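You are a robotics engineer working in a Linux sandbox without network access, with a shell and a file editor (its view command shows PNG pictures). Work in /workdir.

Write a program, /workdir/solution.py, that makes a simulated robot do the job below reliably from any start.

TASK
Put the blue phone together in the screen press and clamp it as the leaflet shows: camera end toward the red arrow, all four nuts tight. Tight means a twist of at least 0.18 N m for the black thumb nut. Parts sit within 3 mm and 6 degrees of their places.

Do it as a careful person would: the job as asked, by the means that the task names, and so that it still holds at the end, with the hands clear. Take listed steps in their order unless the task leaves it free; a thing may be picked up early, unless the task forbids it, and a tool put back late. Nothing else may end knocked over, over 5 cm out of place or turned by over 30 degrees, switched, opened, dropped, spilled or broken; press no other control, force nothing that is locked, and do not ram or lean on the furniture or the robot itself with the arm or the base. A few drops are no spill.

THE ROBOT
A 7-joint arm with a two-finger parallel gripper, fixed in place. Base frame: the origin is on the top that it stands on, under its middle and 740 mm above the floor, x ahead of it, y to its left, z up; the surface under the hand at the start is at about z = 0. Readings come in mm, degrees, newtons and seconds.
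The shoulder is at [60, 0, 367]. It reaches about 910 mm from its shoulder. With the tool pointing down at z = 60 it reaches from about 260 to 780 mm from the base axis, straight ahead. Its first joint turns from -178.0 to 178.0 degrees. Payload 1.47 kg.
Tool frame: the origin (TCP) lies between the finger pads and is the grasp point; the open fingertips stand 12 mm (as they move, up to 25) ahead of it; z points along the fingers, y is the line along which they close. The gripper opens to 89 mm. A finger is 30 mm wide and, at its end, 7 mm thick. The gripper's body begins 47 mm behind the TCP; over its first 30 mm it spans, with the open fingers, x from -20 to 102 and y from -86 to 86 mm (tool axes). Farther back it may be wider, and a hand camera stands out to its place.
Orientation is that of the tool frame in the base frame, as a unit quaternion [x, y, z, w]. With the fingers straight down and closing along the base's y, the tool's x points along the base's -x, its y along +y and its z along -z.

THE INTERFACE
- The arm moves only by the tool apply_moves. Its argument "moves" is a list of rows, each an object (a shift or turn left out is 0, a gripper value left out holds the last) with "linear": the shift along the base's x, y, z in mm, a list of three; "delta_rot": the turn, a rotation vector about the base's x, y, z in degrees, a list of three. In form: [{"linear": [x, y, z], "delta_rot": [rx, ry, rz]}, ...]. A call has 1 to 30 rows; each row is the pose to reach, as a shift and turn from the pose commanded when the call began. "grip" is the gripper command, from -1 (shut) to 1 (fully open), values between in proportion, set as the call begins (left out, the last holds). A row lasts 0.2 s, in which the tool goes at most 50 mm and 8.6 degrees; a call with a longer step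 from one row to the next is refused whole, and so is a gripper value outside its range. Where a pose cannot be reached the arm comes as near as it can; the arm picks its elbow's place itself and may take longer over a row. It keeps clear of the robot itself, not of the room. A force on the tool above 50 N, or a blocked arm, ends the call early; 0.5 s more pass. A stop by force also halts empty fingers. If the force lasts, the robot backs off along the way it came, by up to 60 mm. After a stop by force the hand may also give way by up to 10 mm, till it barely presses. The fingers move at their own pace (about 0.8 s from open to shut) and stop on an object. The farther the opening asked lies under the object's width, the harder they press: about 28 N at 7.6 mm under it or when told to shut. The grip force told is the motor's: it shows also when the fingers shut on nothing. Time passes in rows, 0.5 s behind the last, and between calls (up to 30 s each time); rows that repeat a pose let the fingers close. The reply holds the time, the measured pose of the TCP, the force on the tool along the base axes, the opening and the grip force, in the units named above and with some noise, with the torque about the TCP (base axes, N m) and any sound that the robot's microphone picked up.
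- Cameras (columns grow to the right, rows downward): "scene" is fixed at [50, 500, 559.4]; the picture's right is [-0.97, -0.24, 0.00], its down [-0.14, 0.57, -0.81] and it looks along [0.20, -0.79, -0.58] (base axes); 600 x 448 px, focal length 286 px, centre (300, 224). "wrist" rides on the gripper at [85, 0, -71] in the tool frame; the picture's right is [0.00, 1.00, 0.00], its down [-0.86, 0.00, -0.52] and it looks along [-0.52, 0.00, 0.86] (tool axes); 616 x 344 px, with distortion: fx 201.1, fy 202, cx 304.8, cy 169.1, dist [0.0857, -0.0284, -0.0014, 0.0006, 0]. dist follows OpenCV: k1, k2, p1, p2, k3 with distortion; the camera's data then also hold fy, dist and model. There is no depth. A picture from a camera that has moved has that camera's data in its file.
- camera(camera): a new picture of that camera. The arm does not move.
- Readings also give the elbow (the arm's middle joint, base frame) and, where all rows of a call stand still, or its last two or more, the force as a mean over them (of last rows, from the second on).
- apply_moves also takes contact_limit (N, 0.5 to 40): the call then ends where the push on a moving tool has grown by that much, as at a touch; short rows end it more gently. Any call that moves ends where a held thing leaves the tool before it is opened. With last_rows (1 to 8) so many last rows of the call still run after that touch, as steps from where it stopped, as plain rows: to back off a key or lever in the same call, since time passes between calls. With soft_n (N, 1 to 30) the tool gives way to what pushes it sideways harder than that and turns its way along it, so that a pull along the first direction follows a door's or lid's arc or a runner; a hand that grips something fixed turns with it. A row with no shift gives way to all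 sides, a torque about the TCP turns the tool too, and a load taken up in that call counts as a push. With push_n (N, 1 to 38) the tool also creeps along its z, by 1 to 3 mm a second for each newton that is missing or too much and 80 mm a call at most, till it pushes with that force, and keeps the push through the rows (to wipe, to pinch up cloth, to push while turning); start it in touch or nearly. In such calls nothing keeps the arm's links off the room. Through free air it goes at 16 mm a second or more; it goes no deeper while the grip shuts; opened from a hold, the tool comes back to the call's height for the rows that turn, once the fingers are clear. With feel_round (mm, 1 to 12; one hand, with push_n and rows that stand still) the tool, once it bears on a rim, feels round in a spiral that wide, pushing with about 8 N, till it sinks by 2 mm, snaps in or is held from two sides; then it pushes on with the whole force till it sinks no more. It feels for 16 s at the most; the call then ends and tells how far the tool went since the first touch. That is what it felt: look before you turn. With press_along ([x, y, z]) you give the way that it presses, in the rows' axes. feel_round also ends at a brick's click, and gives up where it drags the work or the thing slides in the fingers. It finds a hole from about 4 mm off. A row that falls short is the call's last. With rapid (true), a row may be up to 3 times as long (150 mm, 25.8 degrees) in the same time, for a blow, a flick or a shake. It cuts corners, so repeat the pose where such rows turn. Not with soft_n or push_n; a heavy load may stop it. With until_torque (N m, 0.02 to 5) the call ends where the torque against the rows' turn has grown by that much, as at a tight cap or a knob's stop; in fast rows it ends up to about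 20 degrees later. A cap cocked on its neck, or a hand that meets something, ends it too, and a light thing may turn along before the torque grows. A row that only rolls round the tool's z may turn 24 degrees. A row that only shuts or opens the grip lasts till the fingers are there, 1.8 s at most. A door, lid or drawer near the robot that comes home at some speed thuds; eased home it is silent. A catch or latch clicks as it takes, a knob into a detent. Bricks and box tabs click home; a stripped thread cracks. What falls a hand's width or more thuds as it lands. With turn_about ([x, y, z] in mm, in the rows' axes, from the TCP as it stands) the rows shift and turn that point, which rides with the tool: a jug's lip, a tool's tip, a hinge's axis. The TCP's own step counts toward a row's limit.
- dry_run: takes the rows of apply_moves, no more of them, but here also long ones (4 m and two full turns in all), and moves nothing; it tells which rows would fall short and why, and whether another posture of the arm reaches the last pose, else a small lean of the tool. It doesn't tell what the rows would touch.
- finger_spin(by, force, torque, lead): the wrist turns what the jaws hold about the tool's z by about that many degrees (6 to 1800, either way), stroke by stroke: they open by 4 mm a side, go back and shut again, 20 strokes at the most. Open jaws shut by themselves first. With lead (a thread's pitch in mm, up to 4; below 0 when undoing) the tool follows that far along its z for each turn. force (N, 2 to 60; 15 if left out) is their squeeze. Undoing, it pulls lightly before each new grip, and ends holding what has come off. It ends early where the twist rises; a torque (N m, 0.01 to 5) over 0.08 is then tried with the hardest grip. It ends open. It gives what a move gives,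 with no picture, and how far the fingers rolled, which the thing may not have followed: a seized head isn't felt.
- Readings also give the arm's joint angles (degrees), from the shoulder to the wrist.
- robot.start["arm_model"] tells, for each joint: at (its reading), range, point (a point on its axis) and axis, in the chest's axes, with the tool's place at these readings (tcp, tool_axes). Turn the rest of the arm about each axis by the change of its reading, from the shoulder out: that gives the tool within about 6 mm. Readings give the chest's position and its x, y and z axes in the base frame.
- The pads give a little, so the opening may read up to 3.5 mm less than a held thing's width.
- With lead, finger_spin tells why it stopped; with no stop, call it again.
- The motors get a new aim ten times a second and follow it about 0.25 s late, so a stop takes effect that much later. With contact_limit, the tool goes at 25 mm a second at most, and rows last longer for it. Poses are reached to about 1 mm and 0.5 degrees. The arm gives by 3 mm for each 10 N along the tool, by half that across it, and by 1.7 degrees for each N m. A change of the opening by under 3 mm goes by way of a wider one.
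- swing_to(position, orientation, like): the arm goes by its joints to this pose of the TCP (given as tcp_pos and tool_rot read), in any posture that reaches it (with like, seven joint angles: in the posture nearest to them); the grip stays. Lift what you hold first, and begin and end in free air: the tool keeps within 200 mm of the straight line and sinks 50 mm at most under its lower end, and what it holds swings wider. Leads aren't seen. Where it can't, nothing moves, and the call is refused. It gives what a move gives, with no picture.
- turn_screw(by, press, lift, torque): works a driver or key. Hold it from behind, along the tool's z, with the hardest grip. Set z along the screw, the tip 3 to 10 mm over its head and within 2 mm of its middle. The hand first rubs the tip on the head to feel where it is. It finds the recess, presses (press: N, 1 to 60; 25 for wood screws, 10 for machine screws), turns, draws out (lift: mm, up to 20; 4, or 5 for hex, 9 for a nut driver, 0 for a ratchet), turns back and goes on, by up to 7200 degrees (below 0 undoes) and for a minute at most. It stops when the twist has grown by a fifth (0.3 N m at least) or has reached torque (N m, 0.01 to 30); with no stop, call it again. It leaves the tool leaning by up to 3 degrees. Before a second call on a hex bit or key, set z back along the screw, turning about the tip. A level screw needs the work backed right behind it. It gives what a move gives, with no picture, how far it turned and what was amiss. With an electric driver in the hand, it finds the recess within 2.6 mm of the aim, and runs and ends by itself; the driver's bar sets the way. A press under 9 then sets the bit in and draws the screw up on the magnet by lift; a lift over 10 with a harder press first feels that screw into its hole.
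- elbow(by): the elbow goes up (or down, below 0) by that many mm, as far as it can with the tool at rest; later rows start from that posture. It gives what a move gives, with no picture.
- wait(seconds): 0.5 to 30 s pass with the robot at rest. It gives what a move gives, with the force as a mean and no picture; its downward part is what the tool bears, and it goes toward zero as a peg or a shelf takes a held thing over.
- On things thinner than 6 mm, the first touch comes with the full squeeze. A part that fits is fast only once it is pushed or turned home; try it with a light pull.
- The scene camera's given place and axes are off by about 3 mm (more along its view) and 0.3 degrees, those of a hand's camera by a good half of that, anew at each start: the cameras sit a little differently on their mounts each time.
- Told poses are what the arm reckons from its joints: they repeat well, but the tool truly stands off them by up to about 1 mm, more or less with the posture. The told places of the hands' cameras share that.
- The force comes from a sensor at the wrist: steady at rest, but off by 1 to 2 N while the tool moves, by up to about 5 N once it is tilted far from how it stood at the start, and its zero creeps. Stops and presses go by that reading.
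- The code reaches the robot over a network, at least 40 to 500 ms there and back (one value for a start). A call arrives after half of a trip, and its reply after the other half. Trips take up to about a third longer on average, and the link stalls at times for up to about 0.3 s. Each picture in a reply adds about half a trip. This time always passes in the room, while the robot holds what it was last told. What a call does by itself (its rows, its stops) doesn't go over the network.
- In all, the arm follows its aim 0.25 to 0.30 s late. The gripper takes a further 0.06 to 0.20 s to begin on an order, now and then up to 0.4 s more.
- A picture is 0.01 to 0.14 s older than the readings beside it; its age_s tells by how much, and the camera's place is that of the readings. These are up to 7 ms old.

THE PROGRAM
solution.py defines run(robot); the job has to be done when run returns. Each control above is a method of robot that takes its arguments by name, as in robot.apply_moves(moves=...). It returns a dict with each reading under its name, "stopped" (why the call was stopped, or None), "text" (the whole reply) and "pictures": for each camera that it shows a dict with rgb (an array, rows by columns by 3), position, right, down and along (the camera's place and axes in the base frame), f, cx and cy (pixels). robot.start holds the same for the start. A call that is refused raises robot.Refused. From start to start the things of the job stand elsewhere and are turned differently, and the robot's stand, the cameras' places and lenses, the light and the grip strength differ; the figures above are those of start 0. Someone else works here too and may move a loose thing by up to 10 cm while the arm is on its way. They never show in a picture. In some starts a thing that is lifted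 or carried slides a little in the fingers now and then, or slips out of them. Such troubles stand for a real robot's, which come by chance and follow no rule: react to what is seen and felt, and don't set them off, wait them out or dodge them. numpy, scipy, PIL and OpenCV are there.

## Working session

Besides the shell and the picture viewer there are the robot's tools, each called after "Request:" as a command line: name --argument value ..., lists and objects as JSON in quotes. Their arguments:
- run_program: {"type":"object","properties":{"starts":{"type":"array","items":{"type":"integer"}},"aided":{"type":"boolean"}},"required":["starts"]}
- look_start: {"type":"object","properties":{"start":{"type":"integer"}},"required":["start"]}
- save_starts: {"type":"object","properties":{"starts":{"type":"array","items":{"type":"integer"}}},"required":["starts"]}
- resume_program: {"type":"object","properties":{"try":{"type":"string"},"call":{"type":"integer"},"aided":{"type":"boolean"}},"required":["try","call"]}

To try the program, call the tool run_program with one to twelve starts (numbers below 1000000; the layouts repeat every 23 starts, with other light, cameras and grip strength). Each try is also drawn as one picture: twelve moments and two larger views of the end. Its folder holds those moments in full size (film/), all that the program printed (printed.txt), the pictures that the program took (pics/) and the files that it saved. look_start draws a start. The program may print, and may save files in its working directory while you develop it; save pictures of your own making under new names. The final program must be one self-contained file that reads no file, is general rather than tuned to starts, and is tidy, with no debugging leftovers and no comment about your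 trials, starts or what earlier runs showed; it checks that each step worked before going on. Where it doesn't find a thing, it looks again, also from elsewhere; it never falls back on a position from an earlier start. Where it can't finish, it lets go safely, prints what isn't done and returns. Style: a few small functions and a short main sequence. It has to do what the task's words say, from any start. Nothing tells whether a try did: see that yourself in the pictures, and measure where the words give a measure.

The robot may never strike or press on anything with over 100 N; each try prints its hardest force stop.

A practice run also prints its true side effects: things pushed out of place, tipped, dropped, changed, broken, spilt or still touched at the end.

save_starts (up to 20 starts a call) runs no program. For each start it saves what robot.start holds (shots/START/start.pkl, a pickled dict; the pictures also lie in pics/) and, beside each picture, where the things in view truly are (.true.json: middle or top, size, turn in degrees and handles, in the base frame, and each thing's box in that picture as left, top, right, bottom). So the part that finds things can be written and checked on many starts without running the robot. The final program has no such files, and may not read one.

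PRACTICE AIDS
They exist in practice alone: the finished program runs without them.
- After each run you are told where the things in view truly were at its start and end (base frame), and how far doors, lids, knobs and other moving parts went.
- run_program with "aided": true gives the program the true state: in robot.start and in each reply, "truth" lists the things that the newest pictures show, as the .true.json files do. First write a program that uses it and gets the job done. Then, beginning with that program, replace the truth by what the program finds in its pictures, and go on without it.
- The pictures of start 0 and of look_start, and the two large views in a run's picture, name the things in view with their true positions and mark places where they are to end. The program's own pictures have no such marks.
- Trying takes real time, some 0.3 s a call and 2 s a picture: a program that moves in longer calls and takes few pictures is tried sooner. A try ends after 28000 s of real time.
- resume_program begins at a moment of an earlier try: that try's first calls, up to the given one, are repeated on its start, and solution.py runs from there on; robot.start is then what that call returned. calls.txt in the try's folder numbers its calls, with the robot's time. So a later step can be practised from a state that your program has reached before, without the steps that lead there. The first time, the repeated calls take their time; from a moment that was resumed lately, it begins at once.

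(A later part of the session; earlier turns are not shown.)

Request:
run_program --starts '[233,231,234,238,241,242,243,244,245,246,247,248]' --aided true

```text
start 233: the program ran to its end; ended at 2546 s after 1277 calls; force stops 0; side effects: none; picture: runs/042_start233/film.png
truly, at the start (base frame, mm): cream corner block middle [160.0, 465.0, 11.0], turned -14.0 degrees; cream corner block middle [379.0, 465.0, 11.0], turned 105.0 degrees; cream corner block middle [524.0, 401.0, 11.0], turned -3.0 degrees; cream corner block middle [375.0, 392.0, 11.0], turned 73.0 degrees; red press pad middle [242.0, 308.0, 4.0], turned -14.0 degrees; red press pad middle [263.0, 399.0, 4.0], turned 2.0 degrees; blue phone body middle [285.0, -185.0, 4.0], turned 178.0 degrees; small main board middle [372.0, -97.0, 12.0], turned -85.0 degrees; slim black battery middle [392.0, 6.0, 10.0], turned -97.0 degrees; white touch screen middle [231.0, -102.0, 10.0], turned 3.0 degrees; clear press plate middle [389.0, 178.0, 16.0], turned -98.0 degrees; yellow buffer middle [73.0, 448.0, 5.0], turned 87.0 degrees; yellow buffer middle [353.0, 325.0, 5.0], turned -3.0 degrees; yellow buffer middle [439.0, 405.0, 5.0], turned -12.0 degrees; yellow buffer middle [120.0, 252.0, 5.0], turned -170.0 degrees; black thumb nut middle [434.0, -66.0, 7.0], turned 144.0 degrees
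truly, at the end (base frame, mm): cream corner block middle [268.0, 86.0, 23.0], turned -90.0 degrees; cream corner block middle [213.0, 204.0, 23.0], turned 90.0 degrees; cream corner block middle [213.0, 86.0, 23.0], turned -180.0 degrees; cream corner block middle [268.0, 204.0, 23.0], turned 0.0 degrees; red press pad middle [241.0, 145.0, 16.0], turned -90.0 degrees; red press pad middle [240.0, 145.0, 34.0], turned 90.0 degrees; blue phone body middle [240.0, 145.0, 24.0], turned -90.0 degrees; clear press plate middle [239.0, 145.0, 54.0], turned -90.0 degrees; yellow buffer middle [280.0, 60.0, 51.0], turned 102.0 degrees; yellow buffer middle [200.0, 59.0, 51.0], turned 160.0 degrees; black thumb nut middle [200.0, 59.0, 62.0], turned 55.0 degrees; black thumb nut middle [280.0, 231.0, 62.0], turned 113.0 degrees; black thumb nut middle [280.0, 59.0, 62.0], turned 129.0 degrees; black thumb nut middle [200.0, 231.0, 62.0], turned -10.0 degrees; black dust cap middle [280.0, 501.0, 14.0], turned -90.0 degrees; press leaflet middle [577.0, 132.0, 133.0], turned -89.0 degrees
[361] something is in the way of the arm
The phone is assembled and clamped.
calls 1277 pics 137 cpu 235 wall 2565

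start 231: the program ran to its end; ended at 2851 s after 1345 calls; force stops 0; side effects: none; picture: runs/042_start231/film.png
truly, at the start (base frame, mm): cream corner block middle [269.0, -227.0, 11.0], turned 143.0 degrees; cream corner block middle [215.0, -218.0, 11.0], turned 5.0 degrees; cream corner block middle [481.0, -146.0, 11.0], turned -124.0 degrees; cream corner block middle [409.0, -175.0, 11.0], turned 133.0 degrees; red press pad middle [45.0, -247.0, 4.0], turned 65.0 degrees; red press pad middle [284.0, -124.0, 4.0], turned 15.0 degrees; blue phone body middle [5.0, -459.0, 4.0], turned 118.0 degrees; small main board middle [309.0, -632.0, 11.0], turned -107.0 degrees; slim black battery middle [351.0, -557.0, 8.0], turned -91.0 degrees; white touch screen middle [113.0, -675.0, 7.0], turned -4.0 degrees; clear press plate middle [335.0, -410.0, 16.0], turned -90.0 degrees; yellow buffer middle [384.0, -126.0, 5.0], turned -41.0 degrees; yellow buffer middle [142.0, -177.0, 5.0], turned -117.0 degrees; yellow buffer middle [324.0, -220.0, 5.0], turned -152.0 degrees; yellow buffer middle [99.0, -364.0, 5.0], turned -67.0 degrees; black thumb nut middle [119.0, -480.0, 7.0], turned -169.0 degrees
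truly, at the end (base frame, mm): cream corner block middle [163.0, -346.0, 23.0], turned 90.0 degrees; cream corner block middle [218.0, -346.0, 23.0], turned 0.0 degrees; cream corner block middle [218.0, -463.0, 23.0], turned -90.0 degrees; cream corner block middle [163.0, -464.0, 23.0], turned -180.0 degrees; red press pad middle [190.0, -405.0, 34.0], turned 90.0 degrees; clear press plate middle [191.0, -405.0, 54.0], turned -90.0 degrees; black thumb nut middle [150.0, -491.0, 62.0], turned -88.0 degrees; black thumb nut middle [230.0, -319.0, 62.0], turned 68.0 degrees; black thumb nut middle [230.0, -491.0, 62.0], turned -179.0 degrees; black thumb nut middle [150.0, -319.0, 62.0], turned 21.0 degrees; black dust cap middle [230.0, -49.0, 14.0], turned -90.0 degrees; press leaflet middle [510.0, -439.0, 133.0], turned -92.0 degrees; black dust cap middle [230.0, -5.0, 14.0], turned -90.0 degrees; white cell spacer middle [150.0, 15.0, 6.0], turned -88.0 degrees; blue button cap middle [230.0, 37.0, 14.0], turned -90.0 degrees; orange hood middle [320.0, 35.0, 32.0], turned -90.0 degrees
The phone is assembled and clamped.
calls 1345 pics 143 cpu 240 wall 2758

start 234: the program ran to its end; ended at 2402 s after 1320 calls; force stops 0; side effects: none; picture: runs/042_start234/film.png
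truly, at the start (base frame, mm): cream corner block middle [318.0, 41.0, 11.0], turned -70.0 degrees; cream corner block middle [379.0, 137.0, 11.0], turned 174.0 degrees; cream corner block middle [388.0, 316.0, 11.0], turned -90.0 degrees; cream corner block middle [334.0, 266.0, 11.0], turned 109.0 degrees; red press pad middle [281.0, -168.0, 4.0], turned 86.0 degrees; red press pad middle [191.0, 102.0, 4.0], turned -135.0 degrees; blue phone body middle [511.0, -204.0, 4.0], turned -141.0 degrees; small main board middle [684.0, -161.0, 12.0], turned -45.0 degrees; slim black battery middle [656.0, -87.0, 8.0], turned -64.0 degrees; white touch screen middle [600.0, -268.0, 10.0], turned 45.0 degrees; clear press plate middle [519.0, 20.0, 16.0], turned -39.0 degrees; yellow buffer middle [340.0, 168.0, 5.0], turned 144.0 degrees; yellow buffer middle [344.0, 88.0, 5.0], turned -10.0 degrees; yellow buffer middle [253.0, 187.0, 5.0], turned 158.0 degrees; yellow buffer middle [383.0, 67.0, 5.0], turned -7.0 degrees; black thumb nut middle [786.0, -95.0, 7.0], turned -136.0 degrees
truly, at the end (base frame, mm): cream corner block middle [360.0, -59.0, 23.0], turned 135.0 degrees; cream corner block middle [443.0, -142.0, 23.0], turned -135.0 degrees; cream corner block middle [482.0, -103.0, 23.0], turned -45.0 degrees; cream corner block middle [399.0, -20.0, 23.0], turned 45.0 degrees; red press pad middle [421.0, -81.0, 16.0], turned -45.0 degrees; red press pad middle [420.0, -81.0, 34.0], turned 135.0 degrees; blue phone body middle [421.0, -82.0, 24.0], turned -45.0 degrees; clear press plate middle [421.0, -82.0, 54.0], turned -45.0 degrees; black thumb nut middle [332.0, -49.0, 62.0], turned -47.0 degrees; black thumb nut middle [388.0, 8.0, 62.0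], turned 6.0 degrees; black thumb nut middle [453.0, -170.0, 62.0], turned 155.0 degrees; black thumb nut middle [510.0, -114.0, 62.0], turned 142.0 degrees; press leaflet middle [663.0, 139.0, 133.0], turned -46.0 degrees; white cell spacer middle [95.0, 187.0, 6.0], turned -43.0 degrees
[267] the phone body has slid in the fingers
[317] the fingers missed the battery
[343] the battery has slid in the fingers
[762] the thumb nut has moved
[766] the thumb nut is not where it seemed to be
The phone is assembled and clamped.
calls 1320 pics 153 cpu 242 wall 2442

start 238: the program ran to its end; ended at 2880 s after 1396 calls; force stops 0; side effects: none; picture: runs/042_start238/film.png
truly, at the start (base frame, mm): cream corner block middle [311.0, -119.0, 11.0], turned -48.0 degrees; cream corner block middle [391.0, 229.0, 11.0], turned -40.0 degrees; cream corner block middle [397.0, 320.0, 11.0], turned 28.0 degrees; cream corner block middle [425.0, 184.0, 11.0], turned 68.0 degrees; red press pad middle [298.0, 24.0, 4.0], turned 47.0 degrees; red press pad middle [228.0, 68.0, 4.0], turned 41.0 degrees; blue phone body middle [446.0, -304.0, 4.0], turned -61.0 degrees; small main board middle [614.0, -86.0, 12.0], turned -14.0 degrees; slim black battery middle [560.0, -177.0, 2.0], turned -64.0 degrees; white touch screen middle [634.0, -257.0, 9.0], turned 47.0 degrees; clear press plate middle [511.0, 51.0, 16.0], turned -36.0 degrees; yellow buffer middle [354.0, 195.0, 5.0], turned 20.0 degrees; yellow buffer middle [342.0, 259.0, 5.0], turned 28.0 degrees; yellow buffer middle [260.0, 199.0, 5.0], turned 23.0 degrees; yellow buffer middle [352.0, 105.0, 5.0], turned 45.0 degrees; black thumb nut middle [683.0, -60.0, 7.0], turned -30.0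 degrees
truly, at the end (base frame, mm): cream corner block middle [359.0, -59.0, 23.0], turned 135.0 degrees; cream corner block middle [482.0, -104.0, 23.0], turned -45.0 degrees; cream corner block middle [398.0, -20.0, 23.0], turned 45.0 degrees; cream corner block middle [443.0, -143.0, 23.0], turned -135.0 degrees; red press pad middle [420.0, -82.0, 16.0], turned -45.0 degrees; red press pad middle [421.0, -82.0, 34.0], turned -45.0 degrees; blue phone body middle [421.0, -81.0, 24.0], turned -45.0 degrees; clear press plate middle [421.0, -82.0, 54.0], turned -45.0 degrees; black thumb nut middle [510.0, -114.0, 62.0], turned -75.0 degrees; black thumb nut middle [332.0, -49.0, 62.0], turned 172.0 degrees; black thumb nut middle [388.0, 8.0, 62.0], turned 1.0 degrees; black thumb nut middle [453.0, -170.0, 62.0], turned -17.0 degrees; black dust cap middle [197.0, 199.0, 14.0], turned -45.0 degrees; press leaflet middle [663.0, 166.0, 133.0], turned -45.0 degrees; black dust cap middle [166.0, 230.0, 14.0], turned -45.0 degrees
[333] the main board has slid in the fingers
[338] the main board slipped out of the fingers
[371] the fingers missed the main board
The phone is assembled and clamped.
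calls 1396 pics 151 cpu 226 wall 2747

start 241: the program ran to its end; ended at 3199 s after 1379 calls; force stops 1, the hardest at 50 N; side effects: none; picture: runs/042_start241/film.png
truly, at the start (base frame, mm): cream corner block middle [356.0, -68.0, 11.0], turned -139.0 degrees; cream corner block middle [428.0, -185.0, 11.0], turned -86.0 degrees; cream corner block middle [528.0, -96.0, 11.0], turned 120.0 degrees; cream corner block middle [91.0, -209.0, 11.0], turned -121.0 degrees; red press pad middle [268.0, -189.0, 4.0], turned -10.0 degrees; red press pad middle [243.0, -72.0, 4.0], turned 19.0 degrees; blue phone body middle [82.0, -484.0, 4.0], turned -162.0 degrees; small main board middle [426.0, -602.0, 3.0], turned -78.0 degrees; slim black battery middle [261.0, -518.0, 2.0], turned -79.0 degrees; white touch screen middle [240.0, -606.0, 10.0], turned -2.0 degrees; clear press plate middle [397.0, -354.0, 16.0], turned -88.0 degrees; yellow buffer middle [149.0, -380.0, 5.0], turned 36.0 degrees; yellow buffer middle [315.0, 17.0, 5.0], turned 91.0 degrees; yellow buffer middle [383.0, -126.0, 5.0], turned -124.0 degrees; yellow buffer middle [361.0, -184.0, 5.0], turned 13.0 degrees; black thumb nut middle [458.0, -488.0, 7.0], turned -88.0 degrees
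truly, at the end (base frame, mm): cream corner block middle [268.0, -414.0, 23.0], turned -90.0 degrees; cream corner block middle [213.0, -296.0, 23.0], turned 90.0 degrees; cream corner block middle [268.0, -296.0, 23.0], turned 0.0 degrees; cream corner block middle [212.0, -414.0, 23.0], turned 180.0 degrees; red press pad middle [240.0, -355.0, 34.0], turned -90.0 degrees; clear press plate middle [240.0, -355.0, 54.0], turned -90.0 degrees; black thumb nut middle [280.0, -441.0, 62.0], turned -10.0 degrees; black thumb nut middle [200.0, -441.0, 62.0], turned -98.0 degrees; black thumb nut middle [200.0, -269.0, 62.0], turned 97.0 degrees; black thumb nut middle [280.0, -269.0, 62.0], turned 62.0 degrees; press leaflet middle [588.0, -355.0, 133.0], turned -90.0 degrees; white cell spacer middle [200.0, 65.0, 6.0], turned -88.0 degrees
[232] something is in the way of the arm
[348] the main board has moved
[353] the main board is gone
The phone is assembled and clamped.
calls 1379 pics 159 cpu 255 wall 2812

start 242: the program ran to its end; ended at 2845 s after 1299 calls; force stops 1, the hardest at 50 N; side effects: none; picture: runs/042_start242/film.png
truly, at the start (base frame, mm): cream corner block middle [452.0, 98.0, 11.0], turned 26.0 degrees; cream corner block middle [444.0, 244.0, 11.0], turned 16.0 degrees; cream corner block middle [362.0, 238.0, 11.0], turned -101.0 degrees; cream corner block middle [501.0, 125.0, 11.0], turned 3.0 degrees; red press pad middle [358.0, 24.0, 4.0], turned 41.0 degrees; red press pad middle [222.0, 36.0, 4.0], turned -127.0 degrees; blue phone body middle [534.0, -289.0, 4.0], turned 99.0 degrees; small main board middle [693.0, -208.0, 9.0], turned -42.0 degrees; slim black battery middle [661.0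, -139.0, 11.0], turned -44.0 degrees; white touch screen middle [634.0, -295.0, 10.0], turned 45.0 degrees; clear press plate middle [562.0, -18.0, 16.0], turned -45.0 degrees; yellow buffer middle [367.0, -179.0, 5.0], turned -116.0 degrees; yellow buffer middle [355.0, 151.0, 5.0], turned -126.0 degrees; yellow buffer middle [404.0, 202.0, 5.0], turned -101.0 degrees; yellow buffer middle [346.0, -132.0, 5.0], turned -93.0 degrees; black thumb nut middle [743.0, -267.0, 7.0], turned 172.0 degrees
truly, at the end (base frame, mm): cream corner block middle [518.0, -139.0, 23.0], turned -45.0 degrees; cream corner block middle [434.0, -55.0, 23.0], turned 45.0 degrees; cream corner block middle [395.0, -94.0, 23.0], turned 135.0 degrees; cream corner block middle [478.0, -178.0, 23.0], turned -135.0 degrees; red press pad middle [455.0, -117.0, 34.0], turned 135.0 degrees; clear press plate middle [456.0, -117.0, 54.0], turned -45.0 degrees; black thumb nut middle [489.0, -206.0, 62.0], turned 159.0 degrees; black thumb nut middle [545.0, -149.0, 62.0], turned 63.0 degrees; black thumb nut middle [367.0, -84.0, 62.0], turned 82.0 degrees; black thumb nut middle [424.0, -28.0, 62.0], turned 9.0 degrees; press leaflet middle [699.0, 126.0, 133.0], turned -45.0 degrees; white cell spacer middle [131.0, 152.0, 6.0], turned -43.0 degrees
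[208] the corner block has slid in the fingers
The phone is assembled and clamped.
calls 1299 pics 144 cpu 209 wall 2634

start 243: the program ran to its end; ended at 2717 s after 1347 calls; force stops 0; side effects: none; picture: runs/042_start243/film.png
truly, at the start (base frame, mm): cream corner block middle [345.0, 7.0, 11.0], turned 35.0 degrees; cream corner block middle [308.0, 63.0, 11.0], turned 88.0 degrees; cream corner block middle [428.0, 126.0, 11.0], turned 127.0 degrees; cream corner block middle [428.0, 47.0, 11.0], turned -165.0 degrees; red press pad middle [295.0, -232.0, 4.0], turned 111.0 degrees; red press pad middle [207.0, -2.0, 4.0], turned -140.0 degrees; blue phone body middle [461.0, -315.0, 4.0], turned -143.0 degrees; small main board middle [721.0, -243.0, 7.0], turned -55.0 degrees; slim black battery middle [628.0, -163.0, 11.0], turned -38.0 degrees; white touch screen middle [574.0, -384.0, 9.0], turned 44.0 degrees; clear press plate middle [527.0, -53.0, 16.0], turned -45.0 degrees; yellow buffer middle [428.0, 188.0, 5.0], turned 111.0 degrees; yellow buffer middle [429.0, -256.0, 5.0], turned 3.0 degrees; yellow buffer middle [326.0, -72.0, 5.0], turned -79.0 degrees; yellow buffer middle [294.0, 137.0, 5.0], turned -175.0 degrees; black thumb nut middle [661.0, -103.0, 7.0], turned -45.0 degrees
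truly, at the end (base frame, mm): cream corner block middle [443.0, -213.0, 23.0], turned -135.0 degrees; cream corner block middle [399.0, -91.0, 23.0], turned 45.0 degrees; cream corner block middle [482.0, -174.0, 23.0], turned -45.0 degrees; cream corner block middle [360.0, -130.0, 23.0], turned 135.0 degrees; red press pad middle [421.0, -152.0, 16.0], turned 135.0 degrees; red press pad middle [421.0, -152.0, 34.0], turned 135.0 degrees; blue phone body middle [421.0, -152.0, 24.0], turned -45.0 degrees; clear press plate middle [421.0, -153.0, 54.0], turned -45.0 degrees; black thumb nut middle [510.0, -185.0, 62.0], turned 170.0 degrees; black thumb nut middle [453.0, -241.0, 62.0], turned -106.0 degrees; black thumb nut middle [332.0, -120.0, 62.0], turned -168.0 degrees; black thumb nut middle [388.0, -63.0, 62.0], turned -175.0 degrees; press leaflet middle [664.0, 80.0, 133.0], turned -44.0 degrees; black dust cap middle [166.0, 159.0, 14.0], turned -45.0 degrees; white cell spacer middle [95.0, 117.0, 6.0], turned -43.0 degrees; blue button cap middle [136.0, 189.0, 14.0], turned -45.0 degrees
[428] the press pad has slid in the fingers
[454] the press pad has slid in the fingers
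[602] the buffer has moved
The phone is assembled and clamped.
calls 1347 pics 151 cpu 248 wall 2650

start 244: the program ran to its end; ended at 2399 s after 1326 calls; force stops 0; side effects: none; picture: runs/042_start244/film.png
truly, at the start (base frame, mm): cream corner block middle [371.0, 209.0, 11.0], turned -29.0 degrees; cream corner block middle [256.0, -121.0, 11.0], turned -69.0 degrees; cream corner block middle [419.0, 146.0, 11.0], turned 162.0 degrees; cream corner block middle [417.0, 282.0, 11.0], turned -165.0 degrees; red press pad middle [323.0, 42.0, 4.0], turned 49.0 degrees; red press pad middle [219.0, 104.0, 4.0], turned -134.0 degrees; blue phone body middle [488.0, -233.0, 4.0], turned -153.0 degrees; small main board middle [684.0, -161.0, 12.0], turned -45.0 degrees; slim black battery middle [620.0, -103.0, 11.0], turned -38.0 degrees; white touch screen middle [617.0, -242.0, 10.0], turned 41.0 degrees; clear press plate middle [509.0, 19.0, 16.0], turned -42.0 degrees; yellow buffer middle [300.0, 214.0, 5.0], turned -54.0 degrees; yellow buffer middle [301.0, 151.0, 5.0], turned -91.0 degrees; yellow buffer middle [391.0, 101.0, 5.0], turned 158.0 degrees; yellow buffer middle [450.0, 359.0, 5.0], turned 91.0 degrees; black thumb nut middle [555.0, -125.0, 7.0], turned -144.0 degrees
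truly, at the end (base frame, mm): cream corner block middle [482.0, -103.0, 23.0], turned -45.0 degrees; cream corner block middle [398.0, -20.0, 23.0], turned 45.0 degrees; cream corner block middle [359.0, -59.0, 23.0], turned 135.0 degrees; cream corner block middle [443.0, -143.0, 23.0], turned -135.0 degrees; red press pad middle [420.0, -80.0, 16.0], turned -45.0 degrees; red press pad middle [421.0, -81.0, 34.0], turned 135.0 degrees; blue phone body middle [421.0, -82.0, 24.0], turned -45.0 degrees; clear press plate middle [421.0, -82.0, 54.0], turned -45.0 degrees; black thumb nut middle [510.0, -114.0, 62.0], turned 173.0 degrees; black thumb nut middle [332.0, -49.0, 62.0], turned -69.0 degrees; black thumb nut middle [453.0, -170.0, 62.0], turned -176.0 degrees; black thumb nut middle [388.0, 8.0, 62.0], turned 144.0 degrees; black dust cap middle [197.0, 199.0, 14.0], turned -45.0 degrees; press leaflet middle [664.0, 162.0, 133.0], turned -45.0 degrees; black dust cap middle [166.0, 230.0, 14.0], turned -45.0 degrees
[164] the corner block has moved
[222] the corner block is not where it seemed to be
[230] something is in the way of the arm
[354] the main board does not get to its place as it is held
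The phone is assembled and clamped.
calls 1326 pics 145 cpu 238 wall 2538

start 245: the program ran to its end; ended at 2372 s after 1276 calls; force stops 0; side effects: none; picture: runs/042_start245/film.png
truly, at the start (base frame, mm): cream corner block middle [218.0, 344.0, 11.0], turned 150.0 degrees; cream corner block middle [242.0, 410.0, 11.0], turned 147.0 degrees; cream corner block middle [272.0, 349.0, 11.0], turned 97.0 degrees; cream corner block middle [175.0, 399.0, 11.0], turned 99.0 degrees; red press pad middle [387.0, 99.0, 4.0], turned 145.0 degrees; red press pad middle [221.0, 219.0, 4.0], turned 110.0 degrees; blue phone body middle [539.0, 132.0, 4.0], turned -159.0 degrees; small main board middle [693.0, 392.0, 10.0], turned -10.0 degrees; slim black battery middle [615.0, 370.0, 11.0], turned -11.0 degrees; white touch screen middle [704.0, 214.0, 10.0], turned 93.0 degrees; clear press plate middle [448.0, 350.0, 16.0], turned -1.0 degrees; yellow buffer middle [138.0, 304.0, 5.0], turned 132.0 degrees; yellow buffer middle [315.0, 393.0, 5.0], turned -4.0 degrees; yellow buffer middle [338.0, 435.0, 5.0], turned 34.0 degrees; yellow buffer middle [121.0, 431.0, 5.0], turned 91.0 degrees; black thumb nut middle [682.0, 309.0, 7.0], turned -8.0 degrees
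truly, at the end (base frame, mm): cream corner block middle [514.0, 268.0, 23.0], turned 0.0 degrees; cream corner block middle [396.0, 213.0, 23.0], turned -180.0 degrees; cream corner block middle [396.0, 268.0, 23.0], turned 90.0 degrees; cream corner block middle [514.0, 212.0, 23.0], turned -90.0 degrees; red press pad middle [455.0, 240.0, 34.0], turned 0.0 degrees; clear press plate middle [456.0, 239.0, 54.0], turned 0.0 degrees; black thumb nut middle [369.0, 280.0, 62.0], turned -96.0 degrees; black thumb nut middle [541.0, 280.0, 62.0], turned -89.0 degrees; black thumb nut middle [369.0, 200.0, 62.0], turned 27.0 degrees; black thumb nut middle [541.0, 200.0, 62.0], turned 74.0 degrees; black dust cap middle [99.0, 280.0, 14.0], turned 0.0 degrees; press leaflet middle [455.0, 584.0, 133.0], turned 0.0 degrees; black dust cap middle [55.0, 280.0, 14.0], turned 0.0 degrees; white cell spacer middle [35.0, 200.0, 6.0], turned 2.0 degrees
[425] the press pad has slid in the fingers
The phone is assembled and clamped.
calls 1276 pics 146 cpu 220 wall 2431

start 246: the program ran to its end; ended at 2451 s after 1366 calls; force stops 0; side effects: none; picture: runs/042_start246/film.png
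truly, at the start (base frame, mm): cream corner block middle [371.0, -187.0, 11.0], turned 47.0 degrees; cream corner block middle [382.0, 99.0, 11.0], turned -117.0 degrees; cream corner block middle [303.0, 99.0, 11.0], turned -56.0 degrees; cream corner block middle [456.0, 232.0, 11.0], turned 85.0 degrees; red press pad middle [370.0, -18.0, 4.0], turned 45.0 degrees; red press pad middle [248.0, 6.0, 4.0], turned 67.0 degrees; blue phone body middle [637.0, -264.0, 4.0], turned 41.0 degrees; small main board middle [749.0, -216.0, 11.0], turned -41.0 degrees; slim black battery middle [698.0, -151.0, 11.0], turned -11.0 degrees; white touch screen middle [670.0, -330.0, 10.0], turned 45.0 degrees; clear press plate middle [537.0, 0.0, 16.0], turned -46.0 degrees; yellow buffer middle [441.0, 86.0, 5.0], turned 60.0 degrees; yellow buffer middle [568.0, -237.0, 5.0], turned -175.0 degrees; yellow buffer middle [352.0, 136.0, 5.0], turned -40.0 degrees; yellow buffer middle [493.0, 145.0, 5.0], turned -29.0 degrees; black thumb nut middle [478.0, -262.0, 7.0], turned -167.0 degrees
truly, at the end (base frame, mm): cream corner block middle [469.0, -91.0, 23.0], turned 45.0 degrees; cream corner block middle [430.0, -130.0, 23.0], turned 135.0 degrees; cream corner block middle [514.0, -213.0, 23.0], turned -135.0 degrees; cream corner block middle [553.0, -174.0, 23.0], turned -45.0 degrees; red press pad middle [492.0, -153.0, 34.0], turned -45.0 degrees; clear press plate middle [491.0, -152.0, 54.0], turned 135.0 degrees; black thumb nut middle [581.0, -185.0, 62.0], turned 91.0 degrees; black thumb nut middle [459.0, -63.0, 62.0], turned -59.0 degrees; black thumb nut middle [402.0, -120.0, 62.0], turned 30.0 degrees; black thumb nut middle [524.0, -241.0,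 62.0], turned 135.0 degrees; black dust cap middle [268.0, 128.0, 14.0], turned -45.0 degrees; press leaflet middle [734.0, 91.0, 133.0], turned -45.0 degrees; black dust cap middle [237.0, 159.0, 14.0], turned -45.0 degrees; white cell spacer middle [166.0, 117.0, 6.0], turned -43.0 degrees
[211] the corner block has moved
[215] the corner block is not where it seemed to be
[258] the press pad has slid in the fingers
[367] the fingers missed the main board
[468] the press pad has slid in the fingers
The phone is assembled and clamped.
calls 1366 pics 156 cpu 251 wall 2519

start 247: the program ran to its end; ended at 1484 s after 715 calls; force stops 0; side effects: none; picture: runs/042_start247/film.png
truly, at the start (base frame, mm): cream corner block middle [78.0, -392.0, 11.0], turned -48.0 degrees; cream corner block middle [420.0, -145.0, 11.0], turned 116.0 degrees; cream corner block middle [168.0, -99.0, 11.0], turned -107.0 degrees; cream corner block middle [359.0, -256.0, 11.0], turned -138.0 degrees; red press pad middle [172.0, -247.0, 4.0], turned -5.0 degrees; red press pad middle [164.0, -162.0, 4.0], turned -2.0 degrees; blue phone body middle [35.0, -554.0, 4.0], turned 177.0 degrees; small main board middle [321.0, -638.0, 12.0], turned -95.0 degrees; slim black battery middle [271.0, -566.0, 2.0], turned -93.0 degrees; white touch screen middle [122.0, -645.0, 8.0], turned -8.0 degrees; clear press plate middle [322.0, -416.0, 16.0], turned -91.0 degrees; yellow buffer middle [292.0, -281.0, 5.0], turned 154.0 degrees; yellow buffer middle [298.0, -209.0, 5.0], turned -62.0 degrees; yellow buffer middle [303.0, -84.0, 5.0], turned -91.0 degrees; yellow buffer middle [403.0, -502.0, 5.0], turned -103.0 degrees; black thumb nut middle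 [381.0, -692.0, 7.0], turned -154.0 degrees
truly, at the end (base frame, mm): cream corner block middle [218.0, -464.0, 23.0], turned -90.0 degrees; cream corner block middle [162.0, -346.0, 23.0], turned 90.0 degrees; cream corner block middle [218.0, -346.0, 23.0], turned 0.0 degrees; cream corner block middle [162.0, -464.0, 23.0], turned -180.0 degrees; red press pad middle [190.0, -405.0, 16.0], turned 91.0 degrees; red press pad middle [164.0, -162.0, 4.0], turned -2.0 degrees; blue phone body middle [191.0, -406.0, 24.0], turned -90.0 degrees; small main board middle [321.0, -638.0, 12.0], turned -95.0 degrees; slim black battery middle [192.0, -387.0, 26.0], turned -90.0 degrees; white touch screen middle [122.0, -645.0, 8.0], turned -8.0 degrees; clear press plate middle [322.0, -416.0, 16.0], turned -91.0 degrees; yellow buffer middle [292.0, -281.0, 5.0], turned 154.0 degrees; yellow buffer middle [298.0, -209.0, 5.0], turned -62.0 degrees; yellow buffer middle [403.0, -502.0, 5.0], turned -103.0 degrees; black thumb nut middle [381.0, -692.0, 7.0], turned -154.0 degrees; black thumb nut middle [536.0, -655.0, 7.0], turned 37.0 degrees
[331] the battery slipped out of the fingers
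[365] the battery has moved
[381] the fingers missed the battery
[397] the fingers missed the battery
[414] the fingers missed the battery
[430] the fingers missed the battery
[458] the fingers missed the battery
[474] the fingers missed the battery
[490] the fingers missed the battery
[511] the fingers missed the battery
[527] the fingers missed the battery
[543] the fingers missed the battery
[559] the fingers missed the battery
[576] the fingers missed the battery
[593] the fingers missed the battery
[609] the fingers missed the battery
[626] the fingers missed the battery
[662] the fingers missed the battery
[693] the fingers missed the battery
[711] the fingers missed the battery
Stopped: the fingers missed the battery. Not done: fit a battery, fit a main board, fit a touch screen, fit a press pad, fit a press plate, fit a buffer, fit a buffer, fit a buffer, fit a buffer, fit a thumb nut, fit a thumb nut, fit a thumb nut, fit a thumb nut, try a nut for tightness, try a nut for tightness, try a nut for tightness, try a nut for tightness.
calls 715 pics 170 cpu 303 wall 1736

start 248: the program ran to its end; ended at 2536 s after 1379 calls; force stops 0; side effects: none; picture: runs/042_start248/film.png
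truly, at the start (base frame, mm): cream corner block middle [305.0, 65.0, 11.0], turned -78.0 degrees; cream corner block middle [340.0, 274.0, 11.0], turned 165.0 degrees; cream corner block middle [470.0, 166.0, 11.0], turned 60.0 degrees; cream corner block middle [429.0, 49.0, 11.0], turned 100.0 degrees; red press pad middle [346.0, -8.0, 4.0], turned 39.0 degrees; red press pad middle [183.0, 36.0, 4.0], turned 44.0 degrees; blue phone body middle [470.0, -305.0, 4.0], turned 52.0 degrees; small main board middle [732.0, -206.0, 11.0], turned -30.0 degrees; slim black battery middle [646.0, -156.0, 9.0], turned -42.0 degrees; white touch screen middle [650.0, -288.0, 10.0], turned 35.0 degrees; clear press plate middle [564.0, -15.0, 16.0], turned 143.0 degrees; yellow buffer middle [252.0, -215.0, 5.0], turned 130.0 degrees; yellow buffer middle [408.0, -206.0, 5.0], turned 167.0 degrees; yellow buffer middle [439.0, 248.0, 5.0], turned -89.0 degrees; yellow buffer middle [389.0, 130.0, 5.0], turned 96.0 degrees; black thumb nut middle [780.0, -162.0, 7.0], turned -140.0 degrees
truly, at the end (base frame, mm): cream corner block middle [434.0, -55.0, 23.0], turned 45.0 degrees; cream corner block middle [517.0, -139.0, 23.0], turned -45.0 degrees; cream corner block middle [478.0, -178.0, 23.0], turned -135.0 degrees; cream corner block middle [395.0, -94.0, 23.0], turned 136.0 degrees; red press pad middle [456.0, -116.0, 34.0], turned -45.0 degrees; blue phone body middle [456.0, -117.0, 24.0], turned -45.0 degrees; clear press plate middle [457.0, -117.0, 54.0], turned 135.0 degrees; black thumb nut middle [489.0, -206.0, 62.0], turned -169.0 degrees; black thumb nut middle [424.0, -28.0, 62.0], turned 92.0 degrees; black thumb nut middle [545.0, -149.0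, 62.0], turned 152.0 degrees; black thumb nut middle [367.0, -84.0, 62.0], turned -6.0 degrees; press leaflet middle [703.0, 127.0, 133.0], turned -45.0 degrees; white cell spacer middle [131.0, 152.0, 6.0], turned -43.0 degrees
[168] the corner block has moved
[446] the press pad has slid in the fingers
The phone is assembled and clamped.
calls 1379 pics 159 cpu 232 wall 2510
```

```bash
cd /workdir && cat src/g_handle.py
```

```text
# ---------------------------------------------------------------- handling parts


def look_down_on(arm, bench, thing):
    roll = np.clip(to_polar(arm.hand)[3], -60, 60) + RANDOM.uniform(-25, 25)
    return look_at(arm, bench, thing.pose[:3, 3], 130 + 1.2 * thing.kind.shape.size, roll)


def inspect(arm, bench, thing):
    """Looks down on where a part was last seen; returns the view, and the part as it lies now."""
    view, found, count = look_down_on(arm, bench, thing), thing, len(bench.loose(thing.kind))
    was_there = thing.sureness > 0.62 or bench.astray(thing)
    if not bench.astray(thing):
        take_stock(bench, view, thing.pose[:3, 3] * (1 - UP), 125)
        found = min(bench.loose(thing.kind), key=lambda other: apart(thing, other), default=None)
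    if found and apart(thing, found) < 20:
        if measure(found, [view], bench.besides(found)) > SURE:
            bench.unmap(found)
            return view, found
        bench.things.remove(found)
    if len(bench.loose(thing.kind)) < count and was_there:
        raise Lost(thing, "is gone")
    raise Setback(f"the {thing.kind.name} is not where it seemed to be")


def choose(arm, bench, seat):
    """The loose part to use for a seat: one that has gone astray, else the surest and handiest."""
    def effort(thing):
        grasp = plan_grasp(bench, thing, seat, bench.besides(thing))
        doubt = ramp(thing.sureness, 0.75, 0.5)
        return min(grasp.cost if grasp else 15, 15) + 40 * doubt - 100 * bench.astray(thing)

    return min(bench.loose(seat.kind), key=effort)


def close_in(arm, bench, thing, seat, views):
    """Brings the open hand to just short of a part, measuring it again there; returns the grasp."""
    others, last = bench.besides(thing), None
    for _ in range(6):
        grasp = plan_grasp(bench, thing, seat, others, last)
        if not grasp:
            break
        if last and unlike(grasp.hand, last.hand) < 9:
            return grasp
        with bench.trying(grasp):
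            arm.set_fingers(grasp.opening)
            if travel(arm, bench, [grasp.hand @ STAND_OFF], then=inv(STAND_OFF)) is None:
                bench.failed_grasps.append(grasp.hand)
                continue
            views, last, now = views[-1:] + [arm.look()], grasp, copy(thing)
            if min(measure(now, views, others), refine(now, views[-1:], STILL, others).sureness) < FAINT:
                raise Setback(f"the {thing.kind.name} has moved")
        thing.pose = now.pose
    raise Setback(f"no way to take the {thing.kind.name}")


def pick(arm, bench, thing, grasp):
    """Goes in, feeling for the ground if the part is thin, closes the fingers and lifts."""
    if abs(arm.opening - grasp.opening) > 2:
        arm.set_fingers(grasp.opening)
    unloaded = arm.force
    if not arm.follow([grasp.hand @ STAND_OFF, *line(grasp.hand @ STAND_OFF, grasp.hand, 3.5)], contact_limit=4):
        if norm(arm.force - unloaded) < 1.5:
            arm.move(grasp.hand, step=1.5, contact_limit=4)
    low = (carry(thing.pose, thing.kind.shape.rim)[:, 2].max() < 6.5
           or carry(grasp.hand, finger_corners(grasp.width))[:, 2].min() < 0.5)
    if arm.arrived and (low or by_shield(thing, grasp.width)):
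        swing = tip_depth(grasp.width) - tip_depth(arm.opening)
        arm.move(at(z=-swing - 3.5) @ grasp.hand, step=0.6, contact_limit=2)
        arm.move(at(z=swing - (2.5 if low else 0.5)) @ arm.hand)    # the tips scrape along as they shut
    elif arm.arrived:
        arm.settle(grasp.hand, (1 if thing.kind.period else 0.3, 1, 0.5))
    if (arm.hand - grasp.hand)[2, 3] < 2.5:
        shallow = grip_depth(thing, grasp.hand[None], grasp.width)[0] < 1.6
        arm.set_fingers(grasp.width - (3.2 if shallow else 10))     # a hard squeeze would press a thin edge out
        if -4 < arm.opening - grasp.width < 2:
            arm.load, arm.hold = thing, inv(grasp.hand) @ thing.pose
            arm.hold[[0, 2], 3] -= carry(inv(grasp.hand), arm.hand[:3, 3])[[0, 2]]
            if any(arm.move(lifted, step=5, contact_limit=12) for lifted in [at(z=14) @ arm.aim] * 2):
                return
        arm.load = None
        arm.set_fingers(grasp.opening)
    bench.failed_grasps.append(grasp.hand)
    arm.move(grasp.hand @ STAND_OFF)
    raise Setback(f"the fingers missed the {thing.kind.name}")


def check_hold(arm):
    """Measures how the part sits in the fingers now; returns the view."""
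    view = arm.look()
    from_hand = copy(view)
    from_hand.hand = at()
    turn = 0.4 if arm.load.kind.period else 0.01
    same, slid = Thing(arm.load.kind, arm.hold), Thing(arm.load.kind, arm.hold)
    same.sureness = fit_edges(same, [from_hand], [1, 0.2, 0.15, 0.1, 0.1, turn])
    search_pose(slid, [from_hand], np.array([3.5, 0.3, 3, 0.5, 6, turn]), ignore="pale")
    slid.sureness = fit_edges(slid, [from_hand], [3, 0.2, 3, 0.5, 4, turn])
    before, after = (from_hand.project(slid.kind.shape.rim, hold) for hold in (arm.hold, slid.pose))
    has_slid = slid.sureness > same.sureness + 0.1 and np.median(norm(after - before, axis=1)) > 3
    trust = 0.4 if same.kind.shape.small else 1     # the fingers hide much of a small part
    arm.hold = slid.pose if has_slid else nudge(arm.hold, trust * between(arm.hold, same.pose))
    arm.load.pose = arm.hand @ arm.hold
    if has_slid:
        raise Setback(f"the {slid.kind.name} has slid in the fingers")
    return view


def release(arm, bench):
    """Opens the fingers as far as there is room, and draws the hand back."""
    thing, arm.load = arm.load, None
    gaps = [gap for gap in (12, 7) if room(arm.hand[None], hand_balls(arm.opening + gap), bench.besides(thing))[0] > 0]
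    arm.set_fingers(arm.opening + max(gaps, default=4.5))
    arm.move(arm.aim @ STAND_OFF, step=12)


def put_aside(arm, bench):
    """Lays the held part on a free patch of the bench."""
    above = travel(arm, bench, at(z=22) @ free_places(arm, bench), lower=22)
    if above is None:
        raise Setback(f"no place to put the {arm.load.kind.name} down")
    arm.move(at(z=-26) @ above, step=2.5, contact_limit=3)
    thing = arm.load
    release(arm, bench)
    if thing.tumbled:
        raise Lost(thing, "may have toppled")


def slide_leaflet(arm, bench, leaflet, shift):
    """Pushes a leaflet sideways by its edge with the shut fingers, and looks where it stands then."""
    way = np.sign(shift)
    push = [*leaflet.pose[:3, 0] * (shift + 22 * way), 0, 0, 0]
    starts = np.array([leaflet.pose @ pose((-247 * way, y, 0), (lean, slant, 0)) @ DOWN @ at(z=-8, yaw=roll)
                       for slant, y, lean, roll in product((0, -20, 20), (0, -50), (-25, -5, -40), (0, 180))])
    good = True
    for hands in (starts, pose(push[:3]) @ starts):
        good &= in_reach(hands) & (strain(hands) < 0.5) & bench.clears(hands, hand_balls(0), 40)
        good &= room(hands, hand_balls(0), bench.besides(leaflet)) > 10
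    good &= room(starts, hand_balls(0), [leaflet]) > 12
    arm.set_fingers(0)
    start = travel(arm, bench, starts[good][:6])
    if start is None:
        raise Setback("the leaflet's edge is out of reach")
    arm.move(nudge(start, push), step=4, contact_limit=10)
    gone = between(start, arm.hand)[:3] - 22 * way * leaflet.pose[:3, 0]
    arm.move(nudge(start, [*gone, 0, 0, 0]), step=10)
    arm.move(arm.aim @ at(z=-60))
    leaflet.pose = pose(gone) @ leaflet.pose
    nearby = nudge(leaflet.pose, RANDOM.normal(size=(6000, 6)) * [12, 12, 0, 0, 0, 3])
    leaflet.pose = fit_leaflet(nearby, look_round(arm, bench, carry(leaflet.pose, (0, -150, 0)), 380) or [arm.look()])


def make_room(arm, bench, thing):
    """Slides a leaflet aside if it keeps the hand from the part; returns whether it had to."""
    leaflet = min(bench.homes, key=lambda other: apart(thing, other))
    shift = leaflet_shift(bench, thing, leaflet) if apart(thing, leaflet) < 400 else 0
    with suppress(Setback):
        if abs(shift) > 10:
            slide_leaflet(arm, bench, leaflet, shift)
    return abs(shift) > 10


def put_leaflets_back(arm, bench):
    for (leaflet, home), _ in product(bench.homes.items(), range(3)):
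        with suppress(Setback):
            if abs(leaflet.local(home)[0]) > 12:
                slide_leaflet(arm, bench, leaflet, leaflet.local(home)[0])
    if any(norm(leaflet.local(home)) > 40 for leaflet, home in bench.homes.items()):
        print("Not done: put the leaflet back.")


def push_level(arm, bench, thing):
    """Pushes a screen that leans with a long edge on the bench up onto its rest; returns whether it did."""
    slope = thing.pose[2, 1]
    low_edge = carry(thing.pose, (0, -28.5 * np.sign(slope), 0))
    if thing.kind is not SCREEN or abs(slope) < 0.1 or low_edge[2] > 2.5:
        return False
    uphill = at(*low_edge[:2], yaw=yaw_of(thing.pose) + 90 * np.sign(slope))
    starts = np.array([uphill @ at(-14, 0, tip_depth(0) + 4, roll) @ DOWN for roll in (90, -90)])
    arm.set_fingers(0)
    start = travel(arm, bench, starts[np.argsort(wrist_roll(starts))], lower=4)
    if start is None:
        return False
    arm.move(at(z=-6.5) @ start, step=0.6, contact_limit=2)
    arm.move(pose(29 * uphill[:3, 0]) @ arm.hand, step=2, contact_limit=6)
    arm.move(start, step=6)
    arm.move(start @ STAND_OFF)
    return True


def aim_at_seat(arm, bench, seat):
    """From a picture of the held part over its seat: the pose of the hand that seats it."""
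    view, known = check_hold(arm), seat.base(bench)
    base = copy(known)
    fit_edges(base, [view], [0.3, 0.3, 0.1, 0.02, 0.02, 0.05], bench.besides(known), windows=(2, 1.5, 1, 1))
    hands = seat.hands(base, arm.hold, arm.opening)
    return hands[unlike(hands, arm.hand).argmin()]


def insert(arm, bench, seat):
    """Carries the held part over its seat and lowers it in, feeling for the way if it catches."""
    kind = seat.kind
    hands = seat_hands(bench, seat, arm.hold, arm.opening)[:3]
    clear = kind.mouth + 9 - (hands @ arm.hold)[:, 2, 3].min(initial=kind.mouth)
    if travel_anyhow(arm, bench, at(z=clear) @ hands, lower=clear) is None:
        raise Setback(f"the {kind.name} does not get to its place as it is held")
    for _ in range(3):
        goal = aim_at_seat(arm, bench, seat)
        arm.move(at(z=clear - 3) @ goal, contact_limit=6)
        if seat.holder is BODY:
            arm.move(goal, step=2, contact_limit=3)
            return arm.settle(goal, (0.2, 0.4, 0.5))
        arm.move(at(z=-2) @ goal, step=2, contact_limit=4)
        if kind is NUT:
            arm.move(at(z=-0.7) @ arm.aim)
            spin_tight(arm, arm.hold, most=1)   # one stroke, for the thread to catch
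            return tighten(arm, bench, seat)
        if (arm.hand - goal)[2, 3] > 1.5:
            arm.follow([arm.aim] * 3, push_n=8, feel_round=3)
        if (arm.hand - goal)[2, 3] < 2.2:
            return None
        arm.move(at(z=clear + (goal - arm.hand)[2, 3]) @ arm.hand, step=6)
    raise Setback(f"the {kind.name} does not go in")


def press_home(arm, bench, seat):
    """Feels with shut fingers whether a part is down in the phone body, and works it in if it is not."""
    top = seat.poses(seat.base(bench))[0] @ at(z=seat.kind.shape.rim[:, 2].max())
    hands = top @ pose(tip_depth(0) * UP, np.array([[90], [-90], [0], [180]]) * UP) @ DOWN
    arm.set_fingers(0)
    above = travel_anyhow(arm, bench, at(z=14) @ hands[np.argsort(wrist_roll(hands) + [0, 0, 99, 99])], lower=14)
    if above is None:
        return False
    goal = at(z=-14) @ above
    for _ in range(4):
        empty = arm.move(at(z=-3.7) @ goal, step=1.2, contact_limit=2.5)
        down = (arm.hand - goal)[2, 3] < 1.5
        if not down:
            arm.follow([arm.aim] * 3, push_n=5, feel_round=3)
        arm.follow([at(z=8) @ arm.aim, above])
        if down:
            return not empty
    return False


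def stroke_round(arm, hold):
    """Poses of the hand three degrees apart, clockwise round the nut, over half a turn or as far as it gets."""
    ways = []
    for sense in (UP, -UP):
        hands = arm.aim @ hold @ pose(turn=np.outer(np.arange(3, 181, 3), sense)) @ inv(hold)
        hands = hands[np.cumsum(~in_reach(hands) | (stretch(hands) < min(125, stretch(arm.aim) - 1))) == 0]
        while len(hands) and not arm.can_follow(hands[::-3][::-1]):
            hands = hands[:-max(3, len(hands) // 5)]
        ways.append(hands[:-2])
    hands = np.array([*ways[0][::-1], arm.aim, *ways[1]])
    return hands[max(0, min(len(ways[0]) - 30, len(hands) - 60)):][:60]


def screw(arm, hands, post):
    """Grips the nut, follows a stroke, in small steps once it resists, and lets go; returns the greatest twist."""
    idle, twist = arm.twist, 0
    arm.set_fingers(0)
    while len(hands) and twist < 1.45 * TIGHT and arm.opening > 22 and arm.arrived:
        step, hands = np.split(hands, [1 if twist > 0.6 * TIGHT else 11])
        arm.follow(step[::-2][::-1])
        twist = max(twist, arm.twist - idle + np.cross((arm.hand - post)[:3, 3], arm.force)[2] / 1000)
    if arm.opening < 22 or "force" in (arm.stopped or ""):
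        raise Setback("the fingers find no hold on the nut")
    arm.set_fingers(38)
    return twist - max(arm.twist - idle, 0)


def spin_tight(arm, hold, most=3000):
    """Turns the nut between the fingers stroke by stroke, by so many degrees at most; returns whether it is tight."""
    arm.load, hands, post = None, stroke_round(arm, hold), arm.aim @ hold
    try:
        for turned in range(0, most, max(3 * len(hands), 60)):
            if turned:
                arm.follow(hands[:unlike(hands, arm.aim).argmin() + 1:2][::-1])
            if screw(arm, hands[unlike(hands, arm.aim).argmin():], post) > 1.2 * TIGHT:
                return True
        return False
    finally:
        arm.set_fingers(38)
        arm.move(arm.aim @ STAND_OFF, step=12)
        arm.lift_elbow()


def tighten(arm, bench, seat):
    """Puts the fingers round a nut that is on its post, and turns it tight."""
    arm.set_fingers(38)
    for pitch in (0, LEAN, -LEAN):
        hold = inv(at(z=3 + abs(pitch) / 8) @ DOWN @ pose(turn=(0, pitch, 0)) @ at(z=-tip_depth(26)))
        above = travel_anyhow(arm, bench, seat_hands(bench, seat, hold, 26)[:3] @ STAND_OFF, then=inv(STAND_OFF))
        if above is not None:
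            return arm.move(above @ inv(STAND_OFF), step=4, contact_limit=4) and spin_tight(arm, hold)
    return False


def misfit(arm, bench, thing, seat):
    """Looks at a part from two sides; returns its offset from the seat, 1 being as much as is allowed."""
    views, base = [arm.look(), look_down_on(arm, bench, thing)], seat.base(bench)
    if measure(thing, views, bench.besides(thing, bench.press)) < FAINT:
        return np.inf
    off = min((between(place, thing.pose) for place in seat.poses(base)), key=norm)
    return max(norm(off[:3]) / 2.6, norm(off[3:5]) / 5, abs(off[5]) / 5 * bool(thing.kind.period))


def is_seated(arm, bench, thing, seat):
    """Whether the part is in its seat; one that is nearly there is helped in."""
    off = misfit(arm, bench, thing, seat)
    if seat.holder is BODY:
        return off < 2.5 and press_home(arm, bench, seat)
    if seat.kind is NUT and 1 < off < 2.2:
        return tighten(arm, bench, seat) and misfit(arm, bench, thing, seat) < 1
    return off < 1


def bring(arm, bench, thing, seat):
    """Takes a part to its seat, or else one step nearer: to a handier place, or clear of its neighbour."""
    view, thing = inspect(arm, bench, thing)
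    if make_room(arm, bench, thing) or push_level(arm, bench, thing):
        view, thing = inspect(arm, bench, thing)
    blocker = in_the_way(bench, thing)
    if blocker:
        view, thing = inspect(arm, bench, blocker)
    grasp = close_in(arm, bench, thing, None if blocker else seat, [view])
    pick(arm, bench, thing, grasp)
    if not grasp.direct:
        return put_aside(arm, bench)
    insert(arm, bench, seat)
    if arm.load:
        release(arm, bench)
    thing.pose[2, 3] = seat.level(bench)


def fill(arm, bench, seat):
    """Gets a part into a seat, going by what is seen after each step and each setback."""
    reason = "it does not sit right"
    for _ in range(20):
        if not bench.loose(seat.kind):
            search(arm, bench, seat.kind)
        try:
            if arm.load:
                put_aside(arm, bench)
            thing = choose(arm, bench, seat)
            if bench.on_press(thing) and not thing.tumbled and is_seated(arm, bench, thing, seat):
                thing.placed, thing.pose[2, 3] = True, seat.level(bench)
                return
            bring(arm, bench, thing, seat)
        except Lost as lost:
            reason, bench.things = lost, [thing for thing in bench.things if thing is not lost.thing]
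            may_drop_in = lost.thing.kind is seat.kind and not seat.kind.shape.small
            search_near(arm, bench, lost.thing.kind, lost.thing.pose[:3, 3], seat.poses(seat.base(bench))[:may_drop_in])
        except (Setback, arm.robot.Refused) as setback:
            reason = setback
    raise Setback(reason)


def check_nut(arm, bench, seat):
    """Tries a nut once more, now that the others bear on the plate too."""
    for _ in range(3):
        with suppress(Setback, arm.robot.Refused):
            if tighten(arm, bench, seat):
                return
    raise Setback("a nut does not come tight")


def withdraw(arm, bench):
    """Lays down what is still held, and takes the hand away from the work."""
    for _ in range(3):
        with suppress(Setback):
            if arm.load:
                put_aside(arm, bench)
    with suppress(Setback):
        if arm.load:
            arm.move(at(z=-arm.aim[2, 3]) @ arm.aim, step=4, contact_limit=3)
            release(arm, bench)
        put_leaflets_back(arm, bench)
        look_at(arm, bench, bench.press.pose[:3, 3], 320)


def run(robot):
    arm, bench = Arm(robot), None
    steps = [(fill, seat, f"fit a {seat.kind.name}") for seat in SEATS]
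    steps += [(check_nut, seat, "try a nut for tightness") for seat in SEATS if seat.kind is NUT]
    try:
        bench = find_press(arm)
        gauge_press(arm, bench)
        survey(arm, bench)
        while steps:
            action, seat, _ = steps[0]
            action(arm, bench, seat)
            steps.pop(0)
        print("The phone is assembled and clamped.")
    except (Setback, robot.Refused) as setback:
        print(f"Stopped: {setback}. Not done: {', '.join(name for _, _, name in steps)}.")
    if bench:
        withdraw(arm, bench)
```

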